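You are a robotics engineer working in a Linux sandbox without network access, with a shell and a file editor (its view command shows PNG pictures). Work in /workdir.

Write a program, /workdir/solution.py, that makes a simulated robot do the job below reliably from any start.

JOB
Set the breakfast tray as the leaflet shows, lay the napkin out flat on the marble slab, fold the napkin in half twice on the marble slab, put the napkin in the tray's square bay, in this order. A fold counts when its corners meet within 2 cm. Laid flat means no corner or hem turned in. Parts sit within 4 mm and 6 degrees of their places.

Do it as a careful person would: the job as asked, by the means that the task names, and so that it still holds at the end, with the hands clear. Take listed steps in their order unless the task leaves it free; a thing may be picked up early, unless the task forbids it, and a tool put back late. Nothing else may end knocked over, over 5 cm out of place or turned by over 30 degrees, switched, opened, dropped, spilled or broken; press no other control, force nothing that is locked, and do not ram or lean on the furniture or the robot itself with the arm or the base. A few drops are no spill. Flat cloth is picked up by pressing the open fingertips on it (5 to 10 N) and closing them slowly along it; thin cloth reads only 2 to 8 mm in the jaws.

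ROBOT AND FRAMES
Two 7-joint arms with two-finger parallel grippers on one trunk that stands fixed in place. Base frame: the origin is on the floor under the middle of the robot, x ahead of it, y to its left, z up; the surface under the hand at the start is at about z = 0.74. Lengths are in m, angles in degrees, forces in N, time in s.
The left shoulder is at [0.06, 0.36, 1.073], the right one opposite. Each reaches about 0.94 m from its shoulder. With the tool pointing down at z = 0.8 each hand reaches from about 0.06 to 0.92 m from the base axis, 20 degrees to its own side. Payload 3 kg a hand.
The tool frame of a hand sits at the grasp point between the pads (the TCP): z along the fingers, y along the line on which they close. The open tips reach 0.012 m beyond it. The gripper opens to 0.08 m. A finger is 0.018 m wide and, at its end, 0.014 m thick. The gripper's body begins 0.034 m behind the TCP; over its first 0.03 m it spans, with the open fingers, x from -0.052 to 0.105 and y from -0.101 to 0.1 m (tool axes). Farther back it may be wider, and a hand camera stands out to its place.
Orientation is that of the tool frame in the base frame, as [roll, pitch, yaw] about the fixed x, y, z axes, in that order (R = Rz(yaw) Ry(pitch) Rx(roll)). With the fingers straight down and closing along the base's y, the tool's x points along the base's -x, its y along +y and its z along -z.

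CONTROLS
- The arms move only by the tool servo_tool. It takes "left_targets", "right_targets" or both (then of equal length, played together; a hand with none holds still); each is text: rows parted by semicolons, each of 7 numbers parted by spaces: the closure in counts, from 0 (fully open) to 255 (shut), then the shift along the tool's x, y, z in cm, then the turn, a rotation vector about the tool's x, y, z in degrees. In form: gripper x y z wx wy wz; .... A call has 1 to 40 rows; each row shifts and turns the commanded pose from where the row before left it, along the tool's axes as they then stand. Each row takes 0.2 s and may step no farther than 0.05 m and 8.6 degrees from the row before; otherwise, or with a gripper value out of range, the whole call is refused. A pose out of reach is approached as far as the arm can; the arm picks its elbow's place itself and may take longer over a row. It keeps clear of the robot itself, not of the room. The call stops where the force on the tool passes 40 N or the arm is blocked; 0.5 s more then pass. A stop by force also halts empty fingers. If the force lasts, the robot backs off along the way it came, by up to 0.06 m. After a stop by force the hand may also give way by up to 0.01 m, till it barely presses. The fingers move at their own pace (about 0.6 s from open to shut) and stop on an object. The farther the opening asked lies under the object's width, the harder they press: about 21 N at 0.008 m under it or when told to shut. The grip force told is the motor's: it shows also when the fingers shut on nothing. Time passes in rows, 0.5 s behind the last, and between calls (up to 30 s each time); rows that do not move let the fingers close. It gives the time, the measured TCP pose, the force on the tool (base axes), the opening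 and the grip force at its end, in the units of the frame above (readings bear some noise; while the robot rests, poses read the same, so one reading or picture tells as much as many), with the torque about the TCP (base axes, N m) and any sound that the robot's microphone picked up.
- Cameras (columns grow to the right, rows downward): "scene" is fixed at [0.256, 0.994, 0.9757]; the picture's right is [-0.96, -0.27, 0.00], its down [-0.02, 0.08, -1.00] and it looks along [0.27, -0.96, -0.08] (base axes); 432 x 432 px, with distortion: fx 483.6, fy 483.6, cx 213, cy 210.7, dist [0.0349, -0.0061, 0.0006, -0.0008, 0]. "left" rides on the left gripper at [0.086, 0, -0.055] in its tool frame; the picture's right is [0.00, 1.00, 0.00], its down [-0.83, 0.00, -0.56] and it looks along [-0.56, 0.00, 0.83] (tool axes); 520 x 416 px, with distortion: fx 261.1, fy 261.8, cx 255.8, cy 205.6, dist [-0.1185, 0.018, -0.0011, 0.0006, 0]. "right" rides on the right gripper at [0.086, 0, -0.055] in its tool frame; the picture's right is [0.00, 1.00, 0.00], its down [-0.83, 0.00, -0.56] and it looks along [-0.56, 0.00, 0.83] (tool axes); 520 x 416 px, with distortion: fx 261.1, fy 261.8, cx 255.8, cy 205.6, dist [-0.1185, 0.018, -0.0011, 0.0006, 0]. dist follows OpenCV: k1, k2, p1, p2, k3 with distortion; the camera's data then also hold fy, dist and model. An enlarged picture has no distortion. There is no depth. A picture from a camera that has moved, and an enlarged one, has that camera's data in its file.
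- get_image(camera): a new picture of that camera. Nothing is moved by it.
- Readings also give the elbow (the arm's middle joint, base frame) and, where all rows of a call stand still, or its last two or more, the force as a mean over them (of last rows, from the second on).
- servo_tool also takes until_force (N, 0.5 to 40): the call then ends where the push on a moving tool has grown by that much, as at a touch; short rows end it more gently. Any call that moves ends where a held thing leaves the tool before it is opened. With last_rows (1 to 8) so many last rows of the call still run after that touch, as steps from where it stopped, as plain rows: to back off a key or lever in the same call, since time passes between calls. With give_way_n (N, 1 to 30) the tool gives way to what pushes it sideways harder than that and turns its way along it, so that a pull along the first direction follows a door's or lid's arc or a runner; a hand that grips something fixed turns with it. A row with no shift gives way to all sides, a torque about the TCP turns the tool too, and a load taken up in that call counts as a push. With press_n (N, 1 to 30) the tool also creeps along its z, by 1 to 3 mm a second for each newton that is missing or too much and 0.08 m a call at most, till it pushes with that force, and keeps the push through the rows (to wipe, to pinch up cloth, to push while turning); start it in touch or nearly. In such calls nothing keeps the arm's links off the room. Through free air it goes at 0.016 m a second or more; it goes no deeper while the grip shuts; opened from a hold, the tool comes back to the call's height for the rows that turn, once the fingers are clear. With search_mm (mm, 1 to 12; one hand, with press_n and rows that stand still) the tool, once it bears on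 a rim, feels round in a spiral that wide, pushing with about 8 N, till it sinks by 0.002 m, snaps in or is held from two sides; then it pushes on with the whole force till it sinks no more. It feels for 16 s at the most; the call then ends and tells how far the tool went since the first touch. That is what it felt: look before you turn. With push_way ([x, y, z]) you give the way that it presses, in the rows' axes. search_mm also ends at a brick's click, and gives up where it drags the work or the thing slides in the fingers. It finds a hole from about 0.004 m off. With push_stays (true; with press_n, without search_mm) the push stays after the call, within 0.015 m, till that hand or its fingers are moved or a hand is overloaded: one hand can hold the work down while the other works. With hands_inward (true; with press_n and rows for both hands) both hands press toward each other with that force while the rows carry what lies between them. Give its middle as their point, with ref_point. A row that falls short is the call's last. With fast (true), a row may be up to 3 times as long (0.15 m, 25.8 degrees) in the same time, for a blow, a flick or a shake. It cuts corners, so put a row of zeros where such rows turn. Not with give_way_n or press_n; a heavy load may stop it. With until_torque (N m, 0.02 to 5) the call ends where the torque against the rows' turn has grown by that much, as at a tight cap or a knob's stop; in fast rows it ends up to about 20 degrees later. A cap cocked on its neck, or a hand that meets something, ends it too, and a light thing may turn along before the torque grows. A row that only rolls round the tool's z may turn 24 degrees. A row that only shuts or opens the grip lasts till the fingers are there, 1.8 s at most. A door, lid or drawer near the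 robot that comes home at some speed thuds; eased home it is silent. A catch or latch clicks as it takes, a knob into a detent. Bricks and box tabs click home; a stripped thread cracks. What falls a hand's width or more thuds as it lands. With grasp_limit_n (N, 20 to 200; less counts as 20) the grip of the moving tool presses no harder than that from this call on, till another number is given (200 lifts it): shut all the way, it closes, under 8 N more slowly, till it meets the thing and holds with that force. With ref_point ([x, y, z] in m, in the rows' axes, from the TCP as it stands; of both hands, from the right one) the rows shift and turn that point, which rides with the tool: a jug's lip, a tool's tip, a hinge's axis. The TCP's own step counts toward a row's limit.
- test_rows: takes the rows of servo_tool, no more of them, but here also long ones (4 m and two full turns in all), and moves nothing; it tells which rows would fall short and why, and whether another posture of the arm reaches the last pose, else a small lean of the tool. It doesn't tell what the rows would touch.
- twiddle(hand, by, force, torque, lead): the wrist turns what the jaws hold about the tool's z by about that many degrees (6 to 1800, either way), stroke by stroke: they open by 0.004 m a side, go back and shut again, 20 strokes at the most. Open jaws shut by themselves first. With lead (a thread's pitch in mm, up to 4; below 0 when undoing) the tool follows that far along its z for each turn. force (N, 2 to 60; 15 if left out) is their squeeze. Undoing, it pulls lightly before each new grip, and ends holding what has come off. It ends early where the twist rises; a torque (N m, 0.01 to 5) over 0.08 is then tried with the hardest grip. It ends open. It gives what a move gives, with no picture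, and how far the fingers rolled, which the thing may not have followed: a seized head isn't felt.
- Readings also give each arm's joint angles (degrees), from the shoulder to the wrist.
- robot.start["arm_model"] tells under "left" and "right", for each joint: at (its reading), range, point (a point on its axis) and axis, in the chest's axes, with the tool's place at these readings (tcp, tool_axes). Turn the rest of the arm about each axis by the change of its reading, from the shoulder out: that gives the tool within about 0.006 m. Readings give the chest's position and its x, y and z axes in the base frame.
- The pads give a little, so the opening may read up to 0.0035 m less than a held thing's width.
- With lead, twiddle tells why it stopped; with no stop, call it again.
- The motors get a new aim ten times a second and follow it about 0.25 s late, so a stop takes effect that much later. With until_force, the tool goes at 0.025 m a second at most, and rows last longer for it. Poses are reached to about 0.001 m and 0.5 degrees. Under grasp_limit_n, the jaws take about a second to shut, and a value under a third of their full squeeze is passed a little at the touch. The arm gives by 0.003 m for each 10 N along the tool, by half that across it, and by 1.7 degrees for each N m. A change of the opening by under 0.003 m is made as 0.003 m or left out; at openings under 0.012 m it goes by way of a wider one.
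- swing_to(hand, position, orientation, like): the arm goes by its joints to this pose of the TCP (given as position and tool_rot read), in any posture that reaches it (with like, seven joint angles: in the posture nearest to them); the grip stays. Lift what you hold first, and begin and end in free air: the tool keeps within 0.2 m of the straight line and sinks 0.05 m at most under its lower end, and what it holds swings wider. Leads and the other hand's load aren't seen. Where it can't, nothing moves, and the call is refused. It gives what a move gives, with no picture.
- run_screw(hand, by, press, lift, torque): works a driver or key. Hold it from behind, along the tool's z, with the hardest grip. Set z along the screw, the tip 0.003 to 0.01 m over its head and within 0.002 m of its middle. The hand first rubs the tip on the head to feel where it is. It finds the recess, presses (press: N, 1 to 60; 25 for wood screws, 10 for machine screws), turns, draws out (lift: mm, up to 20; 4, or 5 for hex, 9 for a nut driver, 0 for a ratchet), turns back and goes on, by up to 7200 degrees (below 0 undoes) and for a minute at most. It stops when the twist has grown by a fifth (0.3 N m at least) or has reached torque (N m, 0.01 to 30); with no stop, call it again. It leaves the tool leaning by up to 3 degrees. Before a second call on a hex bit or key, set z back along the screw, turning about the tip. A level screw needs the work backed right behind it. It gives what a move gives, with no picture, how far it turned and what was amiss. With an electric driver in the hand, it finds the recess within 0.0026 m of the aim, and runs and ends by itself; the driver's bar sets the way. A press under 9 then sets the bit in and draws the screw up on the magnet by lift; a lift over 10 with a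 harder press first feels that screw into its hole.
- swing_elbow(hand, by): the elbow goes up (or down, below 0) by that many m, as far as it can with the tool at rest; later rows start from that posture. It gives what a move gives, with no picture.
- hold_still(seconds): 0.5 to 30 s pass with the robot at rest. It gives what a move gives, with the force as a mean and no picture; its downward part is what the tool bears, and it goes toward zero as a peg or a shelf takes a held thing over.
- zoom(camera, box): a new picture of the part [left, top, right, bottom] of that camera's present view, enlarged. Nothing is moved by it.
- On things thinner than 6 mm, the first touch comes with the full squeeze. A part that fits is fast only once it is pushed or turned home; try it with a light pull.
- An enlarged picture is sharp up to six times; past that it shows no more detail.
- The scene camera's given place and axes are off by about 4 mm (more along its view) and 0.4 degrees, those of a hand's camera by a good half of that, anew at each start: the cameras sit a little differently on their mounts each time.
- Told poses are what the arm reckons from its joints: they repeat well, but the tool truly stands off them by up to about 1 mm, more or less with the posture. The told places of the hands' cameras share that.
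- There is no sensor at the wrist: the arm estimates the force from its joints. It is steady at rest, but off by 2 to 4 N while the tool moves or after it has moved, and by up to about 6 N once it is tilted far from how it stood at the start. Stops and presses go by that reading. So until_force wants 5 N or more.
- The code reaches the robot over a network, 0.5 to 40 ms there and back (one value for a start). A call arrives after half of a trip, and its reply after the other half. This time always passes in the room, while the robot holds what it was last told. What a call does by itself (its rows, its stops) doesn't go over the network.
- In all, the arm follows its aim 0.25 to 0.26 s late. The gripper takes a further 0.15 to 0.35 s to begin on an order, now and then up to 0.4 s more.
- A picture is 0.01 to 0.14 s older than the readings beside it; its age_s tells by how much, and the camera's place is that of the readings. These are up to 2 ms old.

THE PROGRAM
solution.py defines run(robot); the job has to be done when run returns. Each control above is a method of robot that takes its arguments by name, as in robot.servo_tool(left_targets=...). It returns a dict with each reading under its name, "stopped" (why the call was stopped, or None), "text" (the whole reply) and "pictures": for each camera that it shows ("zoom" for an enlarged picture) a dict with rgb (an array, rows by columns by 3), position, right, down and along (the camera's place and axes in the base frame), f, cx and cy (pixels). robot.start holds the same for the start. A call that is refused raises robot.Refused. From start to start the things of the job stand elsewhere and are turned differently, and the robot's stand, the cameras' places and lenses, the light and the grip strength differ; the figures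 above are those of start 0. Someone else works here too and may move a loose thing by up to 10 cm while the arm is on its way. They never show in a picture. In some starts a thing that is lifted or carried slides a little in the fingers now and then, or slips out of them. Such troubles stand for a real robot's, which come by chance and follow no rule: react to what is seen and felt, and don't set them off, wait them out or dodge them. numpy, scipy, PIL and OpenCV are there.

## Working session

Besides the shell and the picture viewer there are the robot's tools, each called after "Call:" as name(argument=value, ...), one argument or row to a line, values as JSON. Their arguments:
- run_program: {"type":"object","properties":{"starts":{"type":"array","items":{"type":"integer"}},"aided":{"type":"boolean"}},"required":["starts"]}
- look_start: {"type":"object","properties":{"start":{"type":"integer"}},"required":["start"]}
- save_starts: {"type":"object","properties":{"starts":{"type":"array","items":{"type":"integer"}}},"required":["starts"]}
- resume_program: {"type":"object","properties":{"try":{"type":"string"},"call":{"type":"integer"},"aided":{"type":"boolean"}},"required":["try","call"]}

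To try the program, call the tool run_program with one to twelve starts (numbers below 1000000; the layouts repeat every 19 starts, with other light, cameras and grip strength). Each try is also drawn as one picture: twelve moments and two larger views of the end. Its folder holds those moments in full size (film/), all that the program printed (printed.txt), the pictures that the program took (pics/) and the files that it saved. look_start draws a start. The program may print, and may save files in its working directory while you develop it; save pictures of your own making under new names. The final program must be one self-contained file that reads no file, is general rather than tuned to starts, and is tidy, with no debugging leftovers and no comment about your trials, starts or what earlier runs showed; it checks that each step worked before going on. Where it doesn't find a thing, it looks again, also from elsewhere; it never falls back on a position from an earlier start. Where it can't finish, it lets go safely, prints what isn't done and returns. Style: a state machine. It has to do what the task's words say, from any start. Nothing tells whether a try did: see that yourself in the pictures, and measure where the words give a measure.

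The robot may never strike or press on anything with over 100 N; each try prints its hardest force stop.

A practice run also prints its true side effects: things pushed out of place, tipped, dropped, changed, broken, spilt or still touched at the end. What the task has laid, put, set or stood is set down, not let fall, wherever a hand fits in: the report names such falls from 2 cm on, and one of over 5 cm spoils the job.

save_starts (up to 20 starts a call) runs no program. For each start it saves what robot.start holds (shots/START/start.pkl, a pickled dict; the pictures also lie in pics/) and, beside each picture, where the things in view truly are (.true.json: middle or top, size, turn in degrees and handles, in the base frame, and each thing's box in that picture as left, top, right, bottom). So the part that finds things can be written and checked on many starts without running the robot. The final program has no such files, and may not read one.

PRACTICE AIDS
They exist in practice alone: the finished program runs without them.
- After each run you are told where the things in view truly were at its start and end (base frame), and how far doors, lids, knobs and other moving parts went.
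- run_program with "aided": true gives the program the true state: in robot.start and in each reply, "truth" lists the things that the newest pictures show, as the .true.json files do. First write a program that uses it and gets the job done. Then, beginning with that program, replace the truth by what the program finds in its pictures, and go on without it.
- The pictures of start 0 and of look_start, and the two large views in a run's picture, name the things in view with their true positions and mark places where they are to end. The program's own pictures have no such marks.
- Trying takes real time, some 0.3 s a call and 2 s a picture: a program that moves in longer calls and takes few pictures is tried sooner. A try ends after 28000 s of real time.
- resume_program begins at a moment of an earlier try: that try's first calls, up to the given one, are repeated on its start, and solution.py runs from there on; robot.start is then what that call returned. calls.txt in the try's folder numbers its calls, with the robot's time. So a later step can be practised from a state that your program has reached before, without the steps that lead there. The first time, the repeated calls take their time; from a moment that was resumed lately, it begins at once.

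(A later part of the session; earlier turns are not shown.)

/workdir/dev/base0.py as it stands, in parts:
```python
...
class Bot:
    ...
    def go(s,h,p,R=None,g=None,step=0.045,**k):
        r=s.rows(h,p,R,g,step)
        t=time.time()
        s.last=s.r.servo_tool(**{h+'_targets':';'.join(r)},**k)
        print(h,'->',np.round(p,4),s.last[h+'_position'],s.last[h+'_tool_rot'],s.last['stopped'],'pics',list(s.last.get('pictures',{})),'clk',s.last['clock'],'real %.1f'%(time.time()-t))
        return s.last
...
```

Call:
run_program(
  starts=[0],
)

```text
start 0: the program ran to its end; ended at 28 s after 43 calls; force stops 0; side effects: none; picture: runs/003_start0/film.png
truly, at the start (base frame, m): blue coffee beaker middle [0.46, 0.215, 0.773], turned 96.0 degrees; small honey pot middle [0.704, 0.304, 0.766], turned 170.0 degrees; yellow egg cup middle [0.799, 0.211, 0.763], turned -121.0 degrees; boiled egg middle [0.585, 0.213, 0.767], turned -59.0 degrees; salt shaker middle [0.571, 0.343, 0.769], turned -16.0 degrees; pepper shaker middle [0.379, 0.354, 0.769], turned -150.0 degrees; green butter pot middle [0.323, 0.207, 0.754], turned -157.0 degrees; napkin middle [0.409, -0.063, 0.755], its own corners [[0.443, -0.031, 0.741], [0.498, -0.092, 0.759], [0.437, -0.183, 0.741], [0.303, 0.031, 0.743]], 33% lying open; marble slab top [0.495, -0.06, 0.74], turned 90.0 degrees; tray's square bay top [0.421, -0.406, 0.747], turned -90.0 degrees; wooden egg rest middle [0.46, 0.32, 0.749], turned -90.0 degrees; red feeder roof middle [0.525, 0.5, 0.78], turned 0.0 degrees; breakfast leaflet middle [0.738, -0.061, 0.873], turned -94.0 degrees; fat ball middle [0.355, 0.45, 0.781], turned -90.0 degrees; breakfast tray middle [0.488, -0.406,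 0.756], turned -90.0 degrees; fat ball middle [0.355, 0.53, 0.781], turned -90.0 degrees
truly, at the end (base frame, m): blue coffee beaker middle [0.46, 0.215, 0.773], turned 96.0 degrees; small honey pot middle [0.704, 0.304, 0.766], turned 170.0 degrees; yellow egg cup middle [0.799, 0.211, 0.763], turned -121.0 degrees; boiled egg middle [0.585, 0.213, 0.767], turned -59.0 degrees; salt shaker middle [0.571, 0.343, 0.769], turned -16.0 degrees; pepper shaker middle [0.379, 0.354, 0.769], turned -150.0 degrees; green butter pot middle [0.323, 0.207, 0.754], turned -157.0 degrees; napkin middle [0.409, -0.063, 0.755], its own corners [[0.443, -0.031, 0.741], [0.498, -0.092, 0.759], [0.437, -0.183, 0.741], [0.303, 0.031, 0.743]], 33% lying open; tray's square bay top [0.421, -0.406, 0.747], turned -90.0 degrees; breakfast tray middle [0.488, -0.406, 0.756], turned -90.0 degrees; cork stopper middle [0.515, -0.603, 0.765], turned -90.0 degrees; level float middle [0.44, -0.605, 0.785], turned -90.0 degrees; clear sight tube middle [0.585, -0.605, 0.774], turned -90.0 degrees; slotted plant pot middle [0.355, -0.61, 0.771], turned -90.0 degrees; slotted plant pot middle [0.355, -0.693, 0.771], turned -90.0 degrees; wooden egg rest middle [0.46, 0.32, 0.749], turned -90.0 degrees
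left -> [0.45 0.4  1.07] [0.4503, 0.3994, 1.0702] [-179.9, 0.3, 180.0] None pics [] clk 1.5 real 0.9
right -> [ 0.55 -0.06  1.03] [0.5499, -0.0604, 1.0296] [-180.0, 14.9, 179.9] None pics [] clk 3.2 real 0.8
l1 real 0.3 [('zoom', (417, 520, 3))]
l2 real 0.3 [('zoom', (417, 520, 3))]
l3 real 0.4 [('zoom', (417, 520, 3))]
l4 real 0.4 [('zoom', (417, 520, 3))]
right -> [ 0.45 -0.3   1.05] [0.4501, -0.2996, 1.0496] [179.9, 0.3, -179.9] None pics [] clk 5.2 real 1.0
left -> [0.45 0.28 0.9 ] [0.4502, 0.2796, 0.9005] [179.9, 20.0, 180.0] None pics [] clk 6.9 real 1.6
p1 real 0.5 [('zoom', (417, 520, 3))]
p2 real 0.4 [('zoom', (417, 520, 3))]
p3 real 0.4 [('zoom', (417, 520, 3))]
p4 real 0.4 [('zoom', (417, 520, 3))]
left -> [0.3  0.28 0.88] [0.3489, 0.2802, 0.8853] [179.8, 13.0, 179.9] None pics [] clk 11.2 real 2.6
p5 real 0.4 [('zoom', (417, 520, 3))]
p6 real 0.4 [('zoom', (417, 520, 3))]
p7 real 0.4 [('zoom', (417, 520, 3))]
left -> [0.45 0.25 1.  ] [0.4929, 0.2505, 1.0127] [179.7, 3.0, -179.9] None pics [] clk 13.1 real 0.9
left -> [0.45 0.2  1.1 ] [0.4875, 0.1998, 1.1121] [179.7, 3.2, -179.8] None pics [] clk 14.2 real 0.6
right -> [ 0.45 -0.15  1.1 ] [0.4502, -0.1503, 1.0995] [-179.7, 55.9, -89.8] None pics [] clk 17.4 real 1.6
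h1 real 1.1 [('right', (416, 520, 3))]
h2 real 0.5 [('zoom', (417, 520, 3))]
left -> [0.45 0.2  1.1 ] [0.4881, 0.199, 1.1128] [177.2, -0.2, 89.8] None pics [] clk 20.4 real 2.1
h3 real 0.5 [('zoom', (417, 520, 3))]
left -> [0.45 0.2  1.1 ] [0.4881, 0.1993, 1.1128] [177.2, -0.2, 89.9] None pics [] clk 22.0 real 0.7
h4 real 0.6 [('zoom', (417, 520, 3))]
right -> [ 0.45 -0.3   1.05] [0.4502, -0.2999, 1.05] [-179.8, 0.0, 179.9] None pics [] clk 26.6 real 1.6
right -> [ 0.5   -0.406  0.85 ] [0.4995, -0.406, 0.8505] [179.8, 10.0, -179.8] None pics [] clk 28.4 real 0.9
t1 real 0.8 [('right', (416, 520, 3))]
```

```bash
cd /workdir; cat > dev/mont.py <<'E'
import pickle,cv2,numpy as np,sys
def mont(ims,cols,out,scale=1.0):
    H=max(i.shape[0] for i in ims);W=max(i.shape[1] for i in ims)
    ims=[np.pad(i,((0,H-i.shape[0]),(0,W-i.shape[1]),(0,0))) for i in ims]
    while len(ims)%cols: ims.append(ims[0]*0)
    m=np.vstack([np.hstack(ims[i:i+cols]) for i in range(0,len(ims),cols)])
    if scale!=1: m=cv2.resize(m,None,fx=scale,fy=scale,interpolation=cv2.INTER_AREA if scale<1 else cv2.INTER_CUBIC)
    cv2.imwrite(out,m[...,::-1])
def load(d,n): return list(pickle.load(open(f'{d}/{n}.pkl','rb'))['pictures'].values())[0]
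if __name__=='__main__':
    d=sys.argv[1]; cols=int(sys.argv[2]); sc=float(sys.argv[3])
    ims=[]
    for n in sys.argv[4:]:
        im=np.ascontiguousarray(load(d,n)['rgb'][::-1,::-1]); cv2.putText(im,n,(5,20),0,.7,(0,255,0),2); ims.append(im)
    mont(ims,cols,'view/a.png',sc)
E
python3 dev/mont.py runs/003_start0 4 0.9 l1 l2 l3 l4 p1 p2 p3 p4 p5 p6 p7 t1 h1 h2 h3 h4
```

```text
(no output)
```

View /workdir/view/a.png

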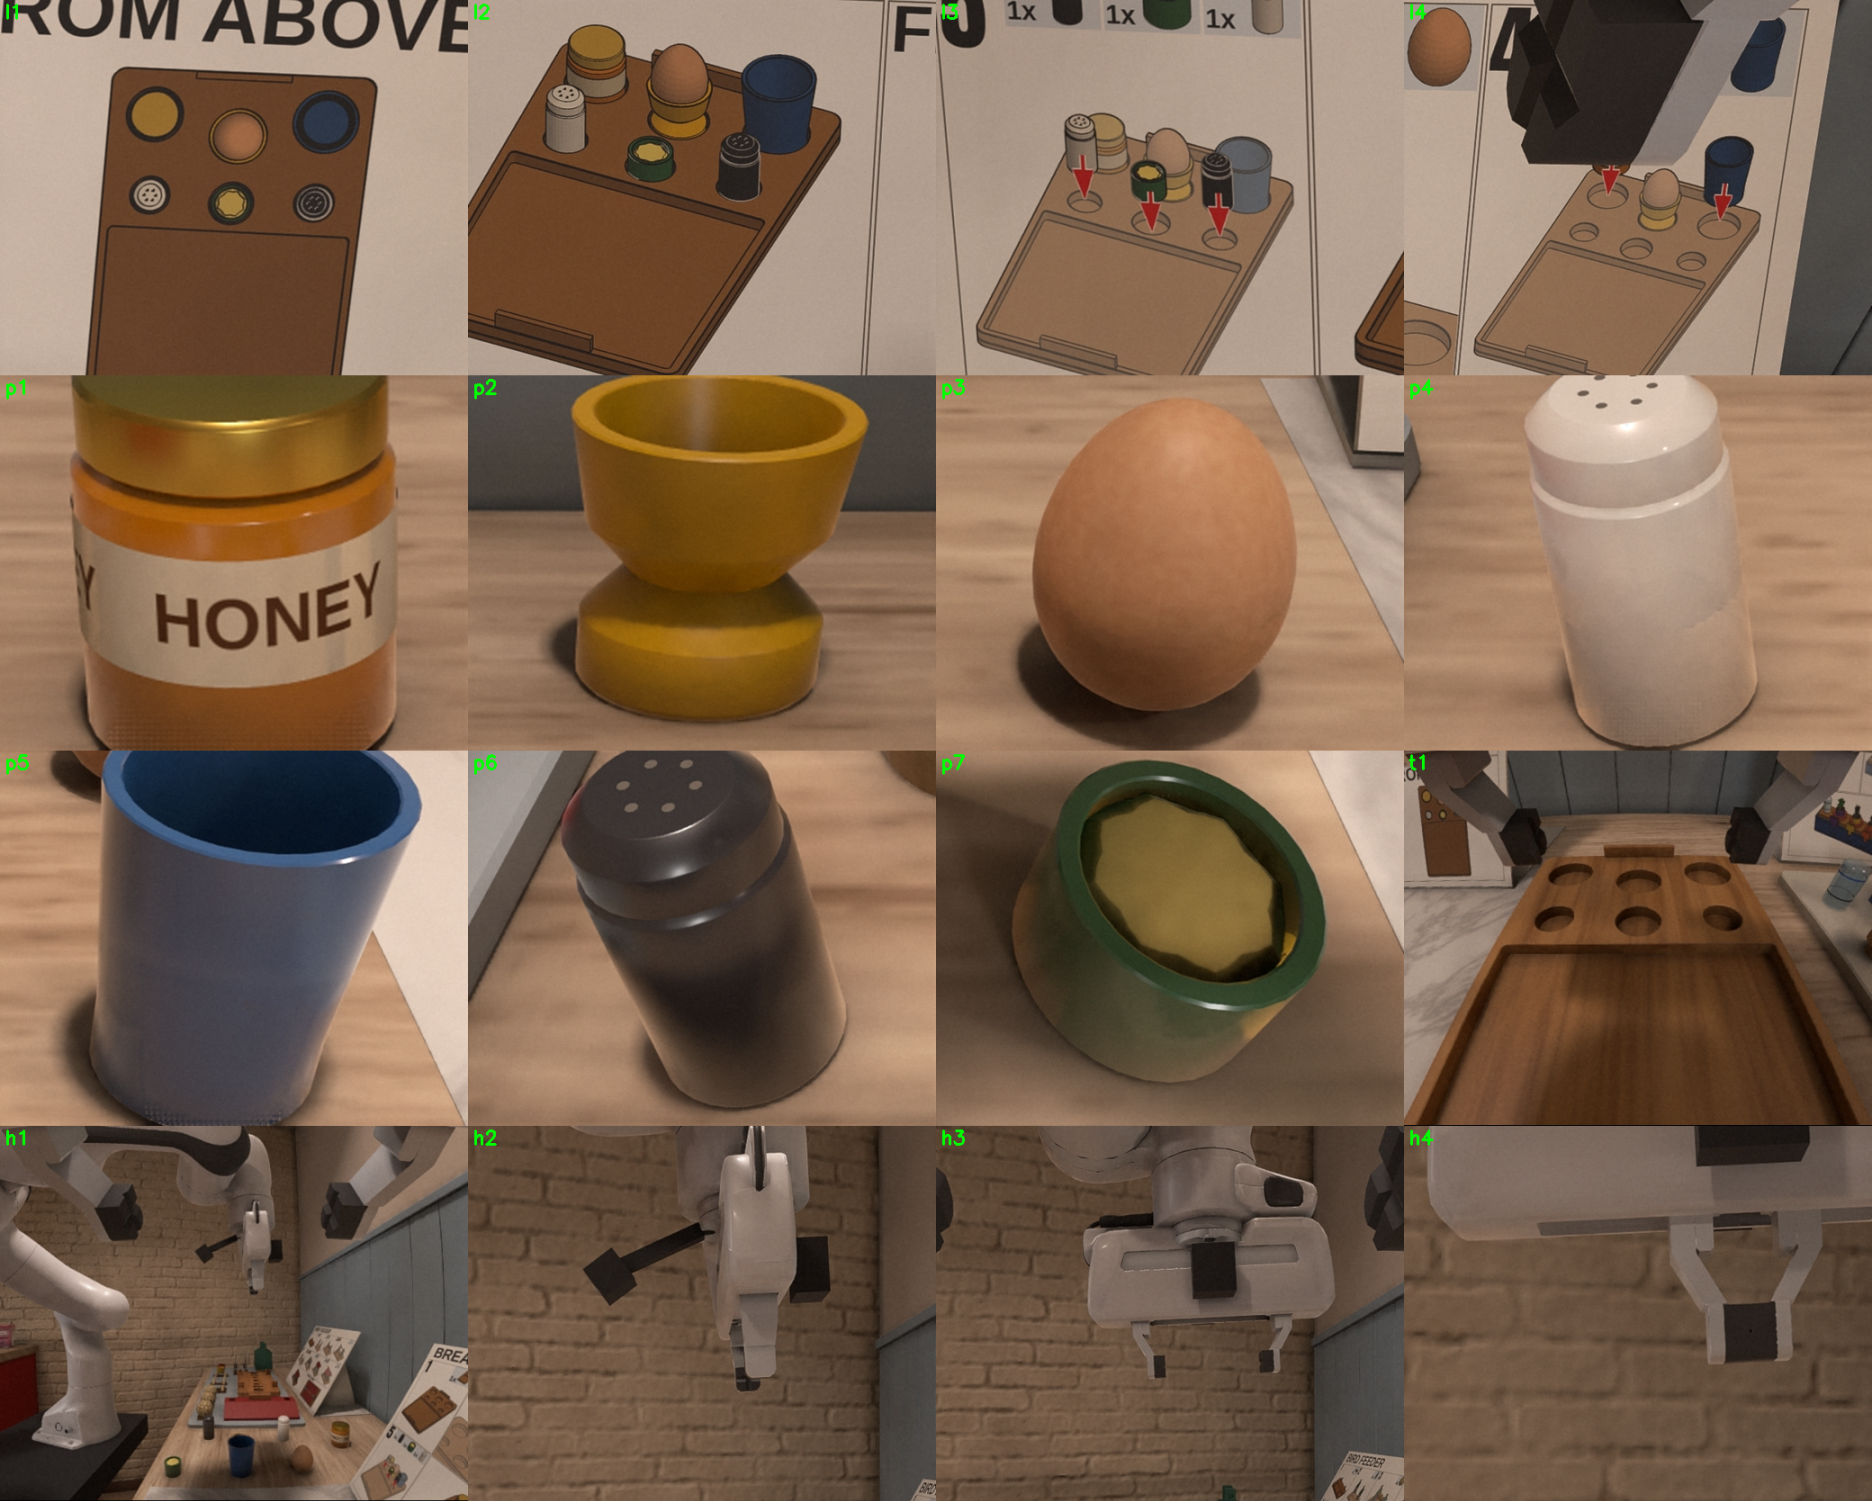

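```bash
cd /workdir; cat > dev/base0.py <<'E'
import numpy as np, cv2, pickle, time
from scipy.spatial.transform import Rotation as Rot
np.set_printoptions(precision=4,suppress=True)
def down(yaw=0.0, pitch=0.0, roll=0.0):
    return Rot.from_euler('z',yaw,degrees=True).as_matrix()@np.diag([-1.,1,-1])@Rot.from_euler('yx',[pitch,roll],degrees=True).as_matrix()
def cnt(w): return int(round(np.clip(255*(1-w/0.08),0,255)))
def proj(pic,P):
    d=np.array(P)-pic['position']; x=d@pic['right']/(d@pic['along']); y=d@pic['down']/(d@pic['along'])
    r2=x*x+y*y; k=pic.get('dist',[0,0]); s=1+k[0]*r2+k[1]*r2*r2
    return np.array([pic['cx']+pic['f']*x*s,pic['cy']+pic.get('fy',pic['f'])*y*s])
class Bot:
    def __init__(s,robot):
        s.r=robot; s.last=robot.start; s.p={}; s.R={}; s.g={'left':0,'right':0}
        if 'left_position' not in s.last: s.last=robot.hold_still(seconds=0.5)
        for h in s.g:
            s.sync(h); w=s.last[h+'_grip_width']; s.g[h]=255 if s.last[h+'_gripper_force']>5 else cnt(w)
        s.n=0
    def sync(s,h):
        s.p[h]=np.array(s.last[h+'_position']); s.R[h]=Rot.from_euler('xyz',s.last[h+'_tool_rot'],degrees=True).as_matrix()
    def rows(s,h,p,R=None,g=None,step=0.045,n=None):
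        p0,R0=s.p[h],s.R[h]; p=np.array(p,float)
        if R is None:R=R0
        if g is None:g=s.g[h]
        rv=Rot.from_matrix(R0.T@R).as_rotvec()
        n=n or max(1,int(np.ceil(np.linalg.norm(p-p0)/step)),int(np.ceil(np.degrees(np.linalg.norm(rv))/8)))
        out=[]
        for i in range(n):
            Ri=R0@Rot.from_rotvec(rv*i/n).as_matrix()
            d=Ri.T@(p-p0)/n*100
            out.append('%d %.4f %.4f %.4f %.4f %.4f %.4f'%(g,*d,*np.degrees(rv/n)))
        s.p[h],s.R[h],s.g[h]=p,R,g
        return out
    def call(s,rows,**k):
        t=time.time()
        n=len(list(rows.values())[0])
        for i in range(0,n,40):
            s.last=s.r.servo_tool(**{h+'_targets':';'.join(r[i:i+40]) for h,r in rows.items()},**k)
        for h in rows:
            e=np.array(s.last[h+'_position'])-s.p[h]
            print(h,'->',s.p[h],'err',e,s.last[h+'_tool_rot'],'F',s.last[h+'_force'],'w',s.last[h+'_grip_width'],s.last[h+'_gripper_force'],s.last['stopped'],'clk',s.last['clock'],'real %.1f'%(time.time()-t))
            if s.last['stopped'] or np.linalg.norm(e)>0.004 or 'press_n' in k: s.sync(h)
        return s.last
    def go(s,h,p,R=None,g=None,step=0.045,**k):
        return s.call({h:s.rows(h,p,R,g,step)},**k)
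    def path(s,h,pts,step=0.03,**k):
        r=[]
        for q in pts: r+=s.rows(h,q[0],q[1],None,step) if isinstance(q,tuple) else s.rows(h,q,None,None,step)
        return s.call({h:r},**k)
    def go2(s,pl,pr,Rl=None,Rr=None,n=8,**k):
        return s.call({'left':s.rows('left',pl,Rl,n=n),'right':s.rows('right',pr,Rr,n=n)},**k)
    def grip(s,h,w,n=1,**k):
        g0=s.g[h]; g=cnt(w); s.g[h]=g
        return s.call({h:['%d 0 0 0 0 0 0'%round(g0+(g-g0)*(i+1)/n) for i in range(n)]},**k)
    def shot(s,c,name,box=None):
        r=s.r.get_image(camera=c) if box is None else s.r.zoom(camera=c,box=box)
        pickle.dump(r,open(name+'.pkl','wb'))
        for t in r.get('truth',[]):
            if t['name']=='napkin': print(name,'NAP',t['own_corners'],t['lies_open'],t['top_z']); s.nap=t
        return r
    def zo(s,h,name,P,w):
        c=s.p[h]+s.R[h]@[0.086,0,-0.055]
        pic=dict(position=c,right=s.R[h]@[0,1,0],down=s.R[h]@[-.827,0,-.562],along=s.R[h]@[-.562,0,.827],f=261,cx=256,cy=206,dist=[-0.1185,0.018])
        u,v=proj(pic,P)
        return s.shot(h,name,[int(max(0,u-w)),int(max(0,v-w*.8)),int(min(520,u+w)),int(min(416,v+w*.8))])
    def pinch(s,h,xy,yaw,w=0.04,F=7,n=8,R=None):
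        R=down(yaw) if R is None else R
        s.go(h,[*xy,0.83],R,cnt(w))
        s.go(h,[*xy,0.762])
        s.go(h,[*xy,0.745],step=0.004,until_force=5)
        s.grip(h,0,n,press_n=F)
E
cat dev/base0.py > solution.py; cat >> solution.py <<'E'
def run(robot):
    b=Bot(robot)
    b.go('left',[0.45,0.35,1.05],down())
    b.go('right',[0.58,-0.06,1.05],down(0,34))
    b.zo('right','a0',[0.52,-0.06,0.74],150)
    C=np.array(b.nap['own_corners']); cen=np.array(b.nap['centre'])
    i=np.argmin(np.hypot(C[:,0]-0.3,C[:,1]-0.1)); c=C[i]
    d=cen[:2]-c[:2]; d/=np.linalg.norm(d)
    q=c[:2]+0.03*d
    b.go('right',[0.45,-0.30,0.90],down(90,-40))
    yaw=np.degrees(np.arctan2(d[1],d[0]))
    print('yaw',yaw)
    b.pinch('left',q,yaw)
    print(b.last['text'])
    b.zo('right','a1',[*q,0.76],50)
    b.shot('left','a2')
    b.go('left',[*q,0.80],step=0.02)
    b.zo('right','a3',[*q,0.78],50)
    b.shot('left','a4')
    b.go('left',[0.5,0.05,1.25],step=0.03)
    b.go('right',[0.45,-0.30,1.0],down(90,-56))
    robot.hold_still(seconds=2)
    b.shot('right','a5')
    b.shot('left','a6')
    b.shot('scene','a7')
E
```

```text
(no output)
```

Call:
run_program(
  starts=[2],
  aided=true,
)

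```text
start 2: the program ran to its end; ended at 29 s after 19 calls; force stops 0; side effects: napkin is still touched; picture: runs/004_start2/film.png
truly, at the start (base frame, m): blue coffee beaker middle [0.672, 0.186, 0.773], turned 3.0 degrees; small honey pot middle [0.627, 0.346, 0.766], turned 31.0 degrees; yellow egg cup middle [0.807, 0.224, 0.763], turned 154.0 degrees; boiled egg middle [0.515, 0.178, 0.767], turned 150.0 degrees; salt shaker middle [0.61, 0.202, 0.769], turned -177.0 degrees; pepper shaker middle [0.435, 0.189, 0.769], turned -88.0 degrees; green butter pot middle [0.377, 0.278, 0.754], turned 22.0 degrees; napkin middle [0.513, -0.109, 0.757], its own corners [[0.552, -0.064, 0.741], [0.596, -0.12, 0.759], [0.563, -0.176, 0.749], [0.392, -0.033, 0.741]], 31% lying open; marble slab top [0.545, -0.06, 0.74], turned 90.0 degrees; tray's square bay top [0.471, -0.406, 0.747], turned -90.0 degrees; wooden egg rest middle [0.51, 0.32, 0.749], turned -90.0 degrees; breakfast tray middle [0.538, -0.406, 0.756], turned -90.0 degrees; fat ball middle [0.405, 0.45, 0.781], turned -90.0 degrees; red feeder roof middle [0.575, 0.5, 0.78], turned 0.0 degrees; fat ball middle [0.405, 0.53, 0.781], turned -90.0 degrees; level float middle [0.49, -0.605, 0.785], turned -90.0 degrees
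truly, at the end (base frame, m): blue coffee beaker middle [0.672, 0.186, 0.773], turned 3.0 degrees; small honey pot middle [0.627, 0.346, 0.766], turned 31.0 degrees; yellow egg cup middle [0.807, 0.224, 0.763], turned 154.0 degrees; boiled egg middle [0.515, 0.178, 0.767], turned 150.0 degrees; salt shaker middle [0.61, 0.202, 0.769], turned -177.0 degrees; pepper shaker middle [0.435, 0.189, 0.769], turned -88.0 degrees; green butter pot middle [0.377, 0.278, 0.754], turned 22.0 degrees; napkin middle [0.516, 0.037, 1.032], its own corners [[0.485, 0.047, 0.977], [0.563, 0.007, 0.829], [0.479, 0.053, 0.929], [0.486, 0.078, 1.232]], 13% lying open; marble slab top [0.545, -0.06, 0.74], turned 90.0 degrees; tray's square bay top [0.471, -0.406, 0.747], turned -90.0 degrees; breakfast tray middle [0.538, -0.406, 0.756], turned -90.0 degrees; level float middle [0.49, -0.605, 0.785], turned -90.0 degrees; slotted plant pot middle [0.405, -0.61, 0.771], turned -90.0 degrees; cork stopper middle [0.565, -0.603, 0.765], turned -90.0 degrees; clear sight tube middle [0.635, -0.605, 0.774], turned -90.0 degrees
0 None clk 10.1 real 0.5
left -> [ 0.4174 -0.049   0.745 ] err [-0.     -0.0005  0.0088] [180.0, 0.1, 148.0] F [3.2, -1.1, 0.1] w 0.0399 0.1 stopped in row 5 (left hand): the force on the tool changed by as much as was asked; the commanded pose now lies on the row's line, as far along as the tool got clk 11.5 real 1.9
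left -> [ 0.4174 -0.0495  0.7538] err [ 0.0006 -0.0008 -0.0001] [-179.9, 0.0, 147.8] F [2.9, -0.8, 6.4] w 0.0056 4.1 None clk 20.2 real 17.1
clock: 20.2
left_position: [0.418, -0.0503, 0.7537]
left_tool_rot: [-179.9, 0.0, 147.8]
left_force: [2.9, -0.8, 6.4]
left_mean force: [2.78, -1.25, 7.02]
left_torque: [0.15, 0.25, -0.17]
left_grip_width: 0.0056
left_gripper_force: 4.1
left_joint angles: [33.5, 34.7, 13.1, 125.1, -19.7, 22.1, 30.5]
left_elbow: [0.2552, 0.209, 1.287]
right_position: [0.4495, -0.2995, 0.9003]
right_tool_rot: [180.0, 39.9, -90.1]
right_force: [3.7, 0.1, -3.5]
right_mean force: [3.7, 0.07, -3.45]
right_torque: [0.23, 0.47, 0.28]
right_grip_width: 0.0801
right_gripper_force: 0.1
right_joint angles: [-3.0, -2.5, -0.7, 152.4, 56.8, 49.9, -139.1]
right_elbow: [0.1281, -0.3651, 1.3921]
left joints allow a turn about the tool's z of: [270.0, -140.0]
chest position: [-0.0004, 0.0001, 1.0731]
chest axes: [[1.0, 0.0, 0.0001], [0.0, 1.0, 0.0], [-0.0001, 0.0, 1.0]]
a1 NAP [[0.552, -0.064, 0.741], [0.596, -0.12, 0.759], [0.559, -0.174, 0.749], [0.399, -0.035, 0.757]] 0.3 0.792
a2 NAP [[0.552, -0.064, 0.741], [0.596, -0.12, 0.759], [0.559, -0.174, 0.749], [0.399, -0.035, 0.757]] 0.3 0.792
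left -> [ 0.4174 -0.049   0.8   ] err [-0.0013  0.0013 -0.0035] [-179.9, -0.2, 147.8] F [2.4, 0.7, -0.6] w 0.0018 34.7 None clk 21.4 real 3.0
a3 NAP [[0.552, -0.064, 0.741], [0.596, -0.12, 0.76], [0.559, -0.174, 0.75], [0.399, -0.022, 0.774]] 0.31 0.792
a4 NAP [[0.552, -0.064, 0.741], [0.596, -0.12, 0.76], [0.559, -0.174, 0.75], [0.399, -0.022, 0.774]] 0.31 0.792
left -> [0.5  0.05 1.25] err [-0.0007  0.0004 -0.0035] [-179.9, -0.2, 147.8] F [3.1, -0.7, -1.4] w 0.0018 34.5 None clk 25.1 real 8.8
right -> [ 0.45 -0.3   1.  ] err [-0.0002  0.0002  0.0007] [179.7, 55.7, -90.5] F [4.8, 2.4, -4.4] w 0.0801 0.1 None clk 26.2 real 2.6
a5 NAP [[0.485, 0.046, 0.978], [0.564, 0.008, 0.829], [0.479, 0.052, 0.929], [0.486, 0.078, 1.232]] 0.13 1.237
a6 NAP [[0.485, 0.046, 0.978], [0.564, 0.007, 0.829], [0.479, 0.053, 0.929], [0.486, 0.078, 1.232]] 0.13 1.237
a7 NAP [[0.485, 0.047, 0.977], [0.563, 0.007, 0.829], [0.479, 0.053, 0.929], [0.486, 0.078, 1.232]] 0.13 1.237
```

```bash
cd /workdir; python3 dev/mont.py runs/004_start2 3 1.0 a0 a1 a2 a3 a5 a6; head -12 runs/004_start2/printed.txt | cut -c1-220
```

```text
left -> [0.45 0.35 1.05] err [-0.0005  0.      0.0007] [-179.8, 0.1, -180.0] F [1.9, -1.2, -0.3] w 0.0801 0.1 None clk 1.3 real 1.0
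right -> [ 0.58 -0.06  1.05] err [ 0.0006  0.0004 -0.0012] [-180.0, -34.2, -179.8] F [0.8, -1.1, 0.6] w 0.0801 0.1 None clk 3.0 real 1.3
a0 NAP [[0.552, -0.064, 0.741], [0.596, -0.12, 0.759], [0.563, -0.176, 0.749], [0.392, -0.033, 0.741]] 0.31 0.792
right -> [ 0.45 -0.3   0.9 ] err [-0.0004 -0.0002 -0.0001] [-179.8, 40.1, -90.0] F [4.5, 1.0, -1.5] w 0.0801 0.0 None clk 6.5 real 2.3
yaw -32.13289585998094
left -> [ 0.4174 -0.049   0.83  ] err [-0.0012  0.0002  0.0003] [-180.0, -0.1, 148.0] F [2.3, 0.3, 1.4] w 0.0399 0.0 None clk 9.2 real 2.9
left -> [ 0.4174 -0.049   0.762 ] err [0.0001 0.0005 0.0002] [-180.0, 0.0, 148.0] F [1.3, -1.4, -0.4] w 0.0399 0.0 None clk 10.1 real 0.5
left -> [ 0.4174 -0.049   0.745 ] err [-0.     -0.0005  0.0088] [180.0, 0.1, 148.0] F [3.2, -1.1, 0.1] w 0.0399 0.1 stopped in row 5 (left hand): the force on the tool changed by as much as was asked; the commanded pose 
left -> [ 0.4174 -0.0495  0.7538] err [ 0.0006 -0.0008 -0.0001] [-179.9, 0.0, 147.8] F [2.9, -0.8, 6.4] w 0.0056 4.1 None clk 20.2 real 17.1
clock: 20.2
left_position: [0.418, -0.0503, 0.7537]
left_tool_rot: [-179.9, 0.0, 147.8]
```

View /workdir/view/a.png

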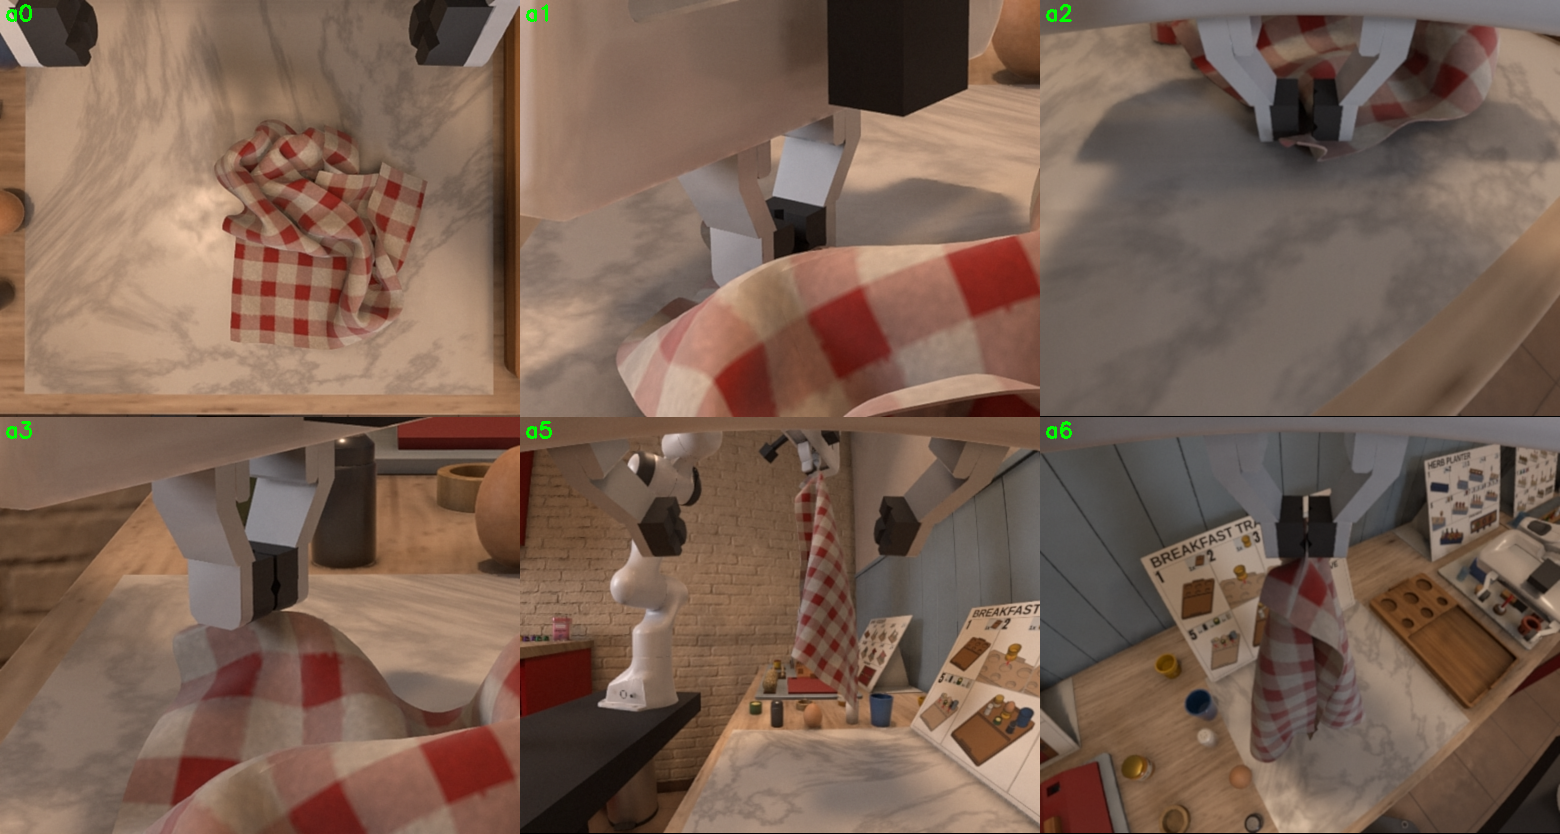

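```bash
cd /workdir; cat dev/base0.py > solution.py; cat >> solution.py <<'E'
def run(robot):
    b=Bot(robot)
    T={t['name']:t for t in robot.start['truth']}
    nap=T['napkin']; tr=T['breakfast tray']['centre']
    S=np.array([tr[0]+0.007,tr[1]+0.346])
    b.go('left',[0.45,0.40,1.05],down())
    b.go('right',[S[0]+0.05,S[1],1.05],down(0,34))
    b.zo('right','a0',[S[0]-0.02,S[1],0.74],150)
    C=np.array(b.nap['own_corners']); cen=np.array(b.nap['centre'])
    i=np.argmax(np.linalg.norm(C[:,:2]-cen[:2],axis=1)-(C[:,2]-0.741)*10-C[:,0]*0.3); c=C[i]
    d=cen[:2]-c[:2]; d/=np.linalg.norm(d)
    q=c[:2]+0.025*d
    yaw=(np.degrees(np.arctan2(d[1],d[0]))+90)%180-90
    b.go('right',[q[0],q[1],0.9],down(yaw))
    b.pinch('right',q,yaw,n=3)
    b.go('right',[*q,0.80],step=0.02)
    b.go('right',[S[0]-0.05,S[1]+0.12,1.20],down(0),step=0.04)
    b.go('left',[S[0]-0.05,S[1]+0.42,1.0],down(-90,-56))
    b.shot('left','a1')
    b.go('left',[0.45,0.45,1.05],down())
    b.path('right',[[S[0]-0.05,S[1]+0.12,1.16],[S[0]-0.05,S[1]+0.0,0.98],[S[0]-0.05,S[1]-0.19,0.80],[S[0]-0.05,S[1]-0.21,0.77]])
    b.grip('right',0.04)
    b.go('right',[S[0]-0.05,S[1]-0.21,0.87])
    b.go('right',[S[0]+0.05,S[1],1.05],down(0,34))
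    b.zo('right','a2',[S[0]-0.02,S[1],0.74],170)
E
```

```text
(no output)
```

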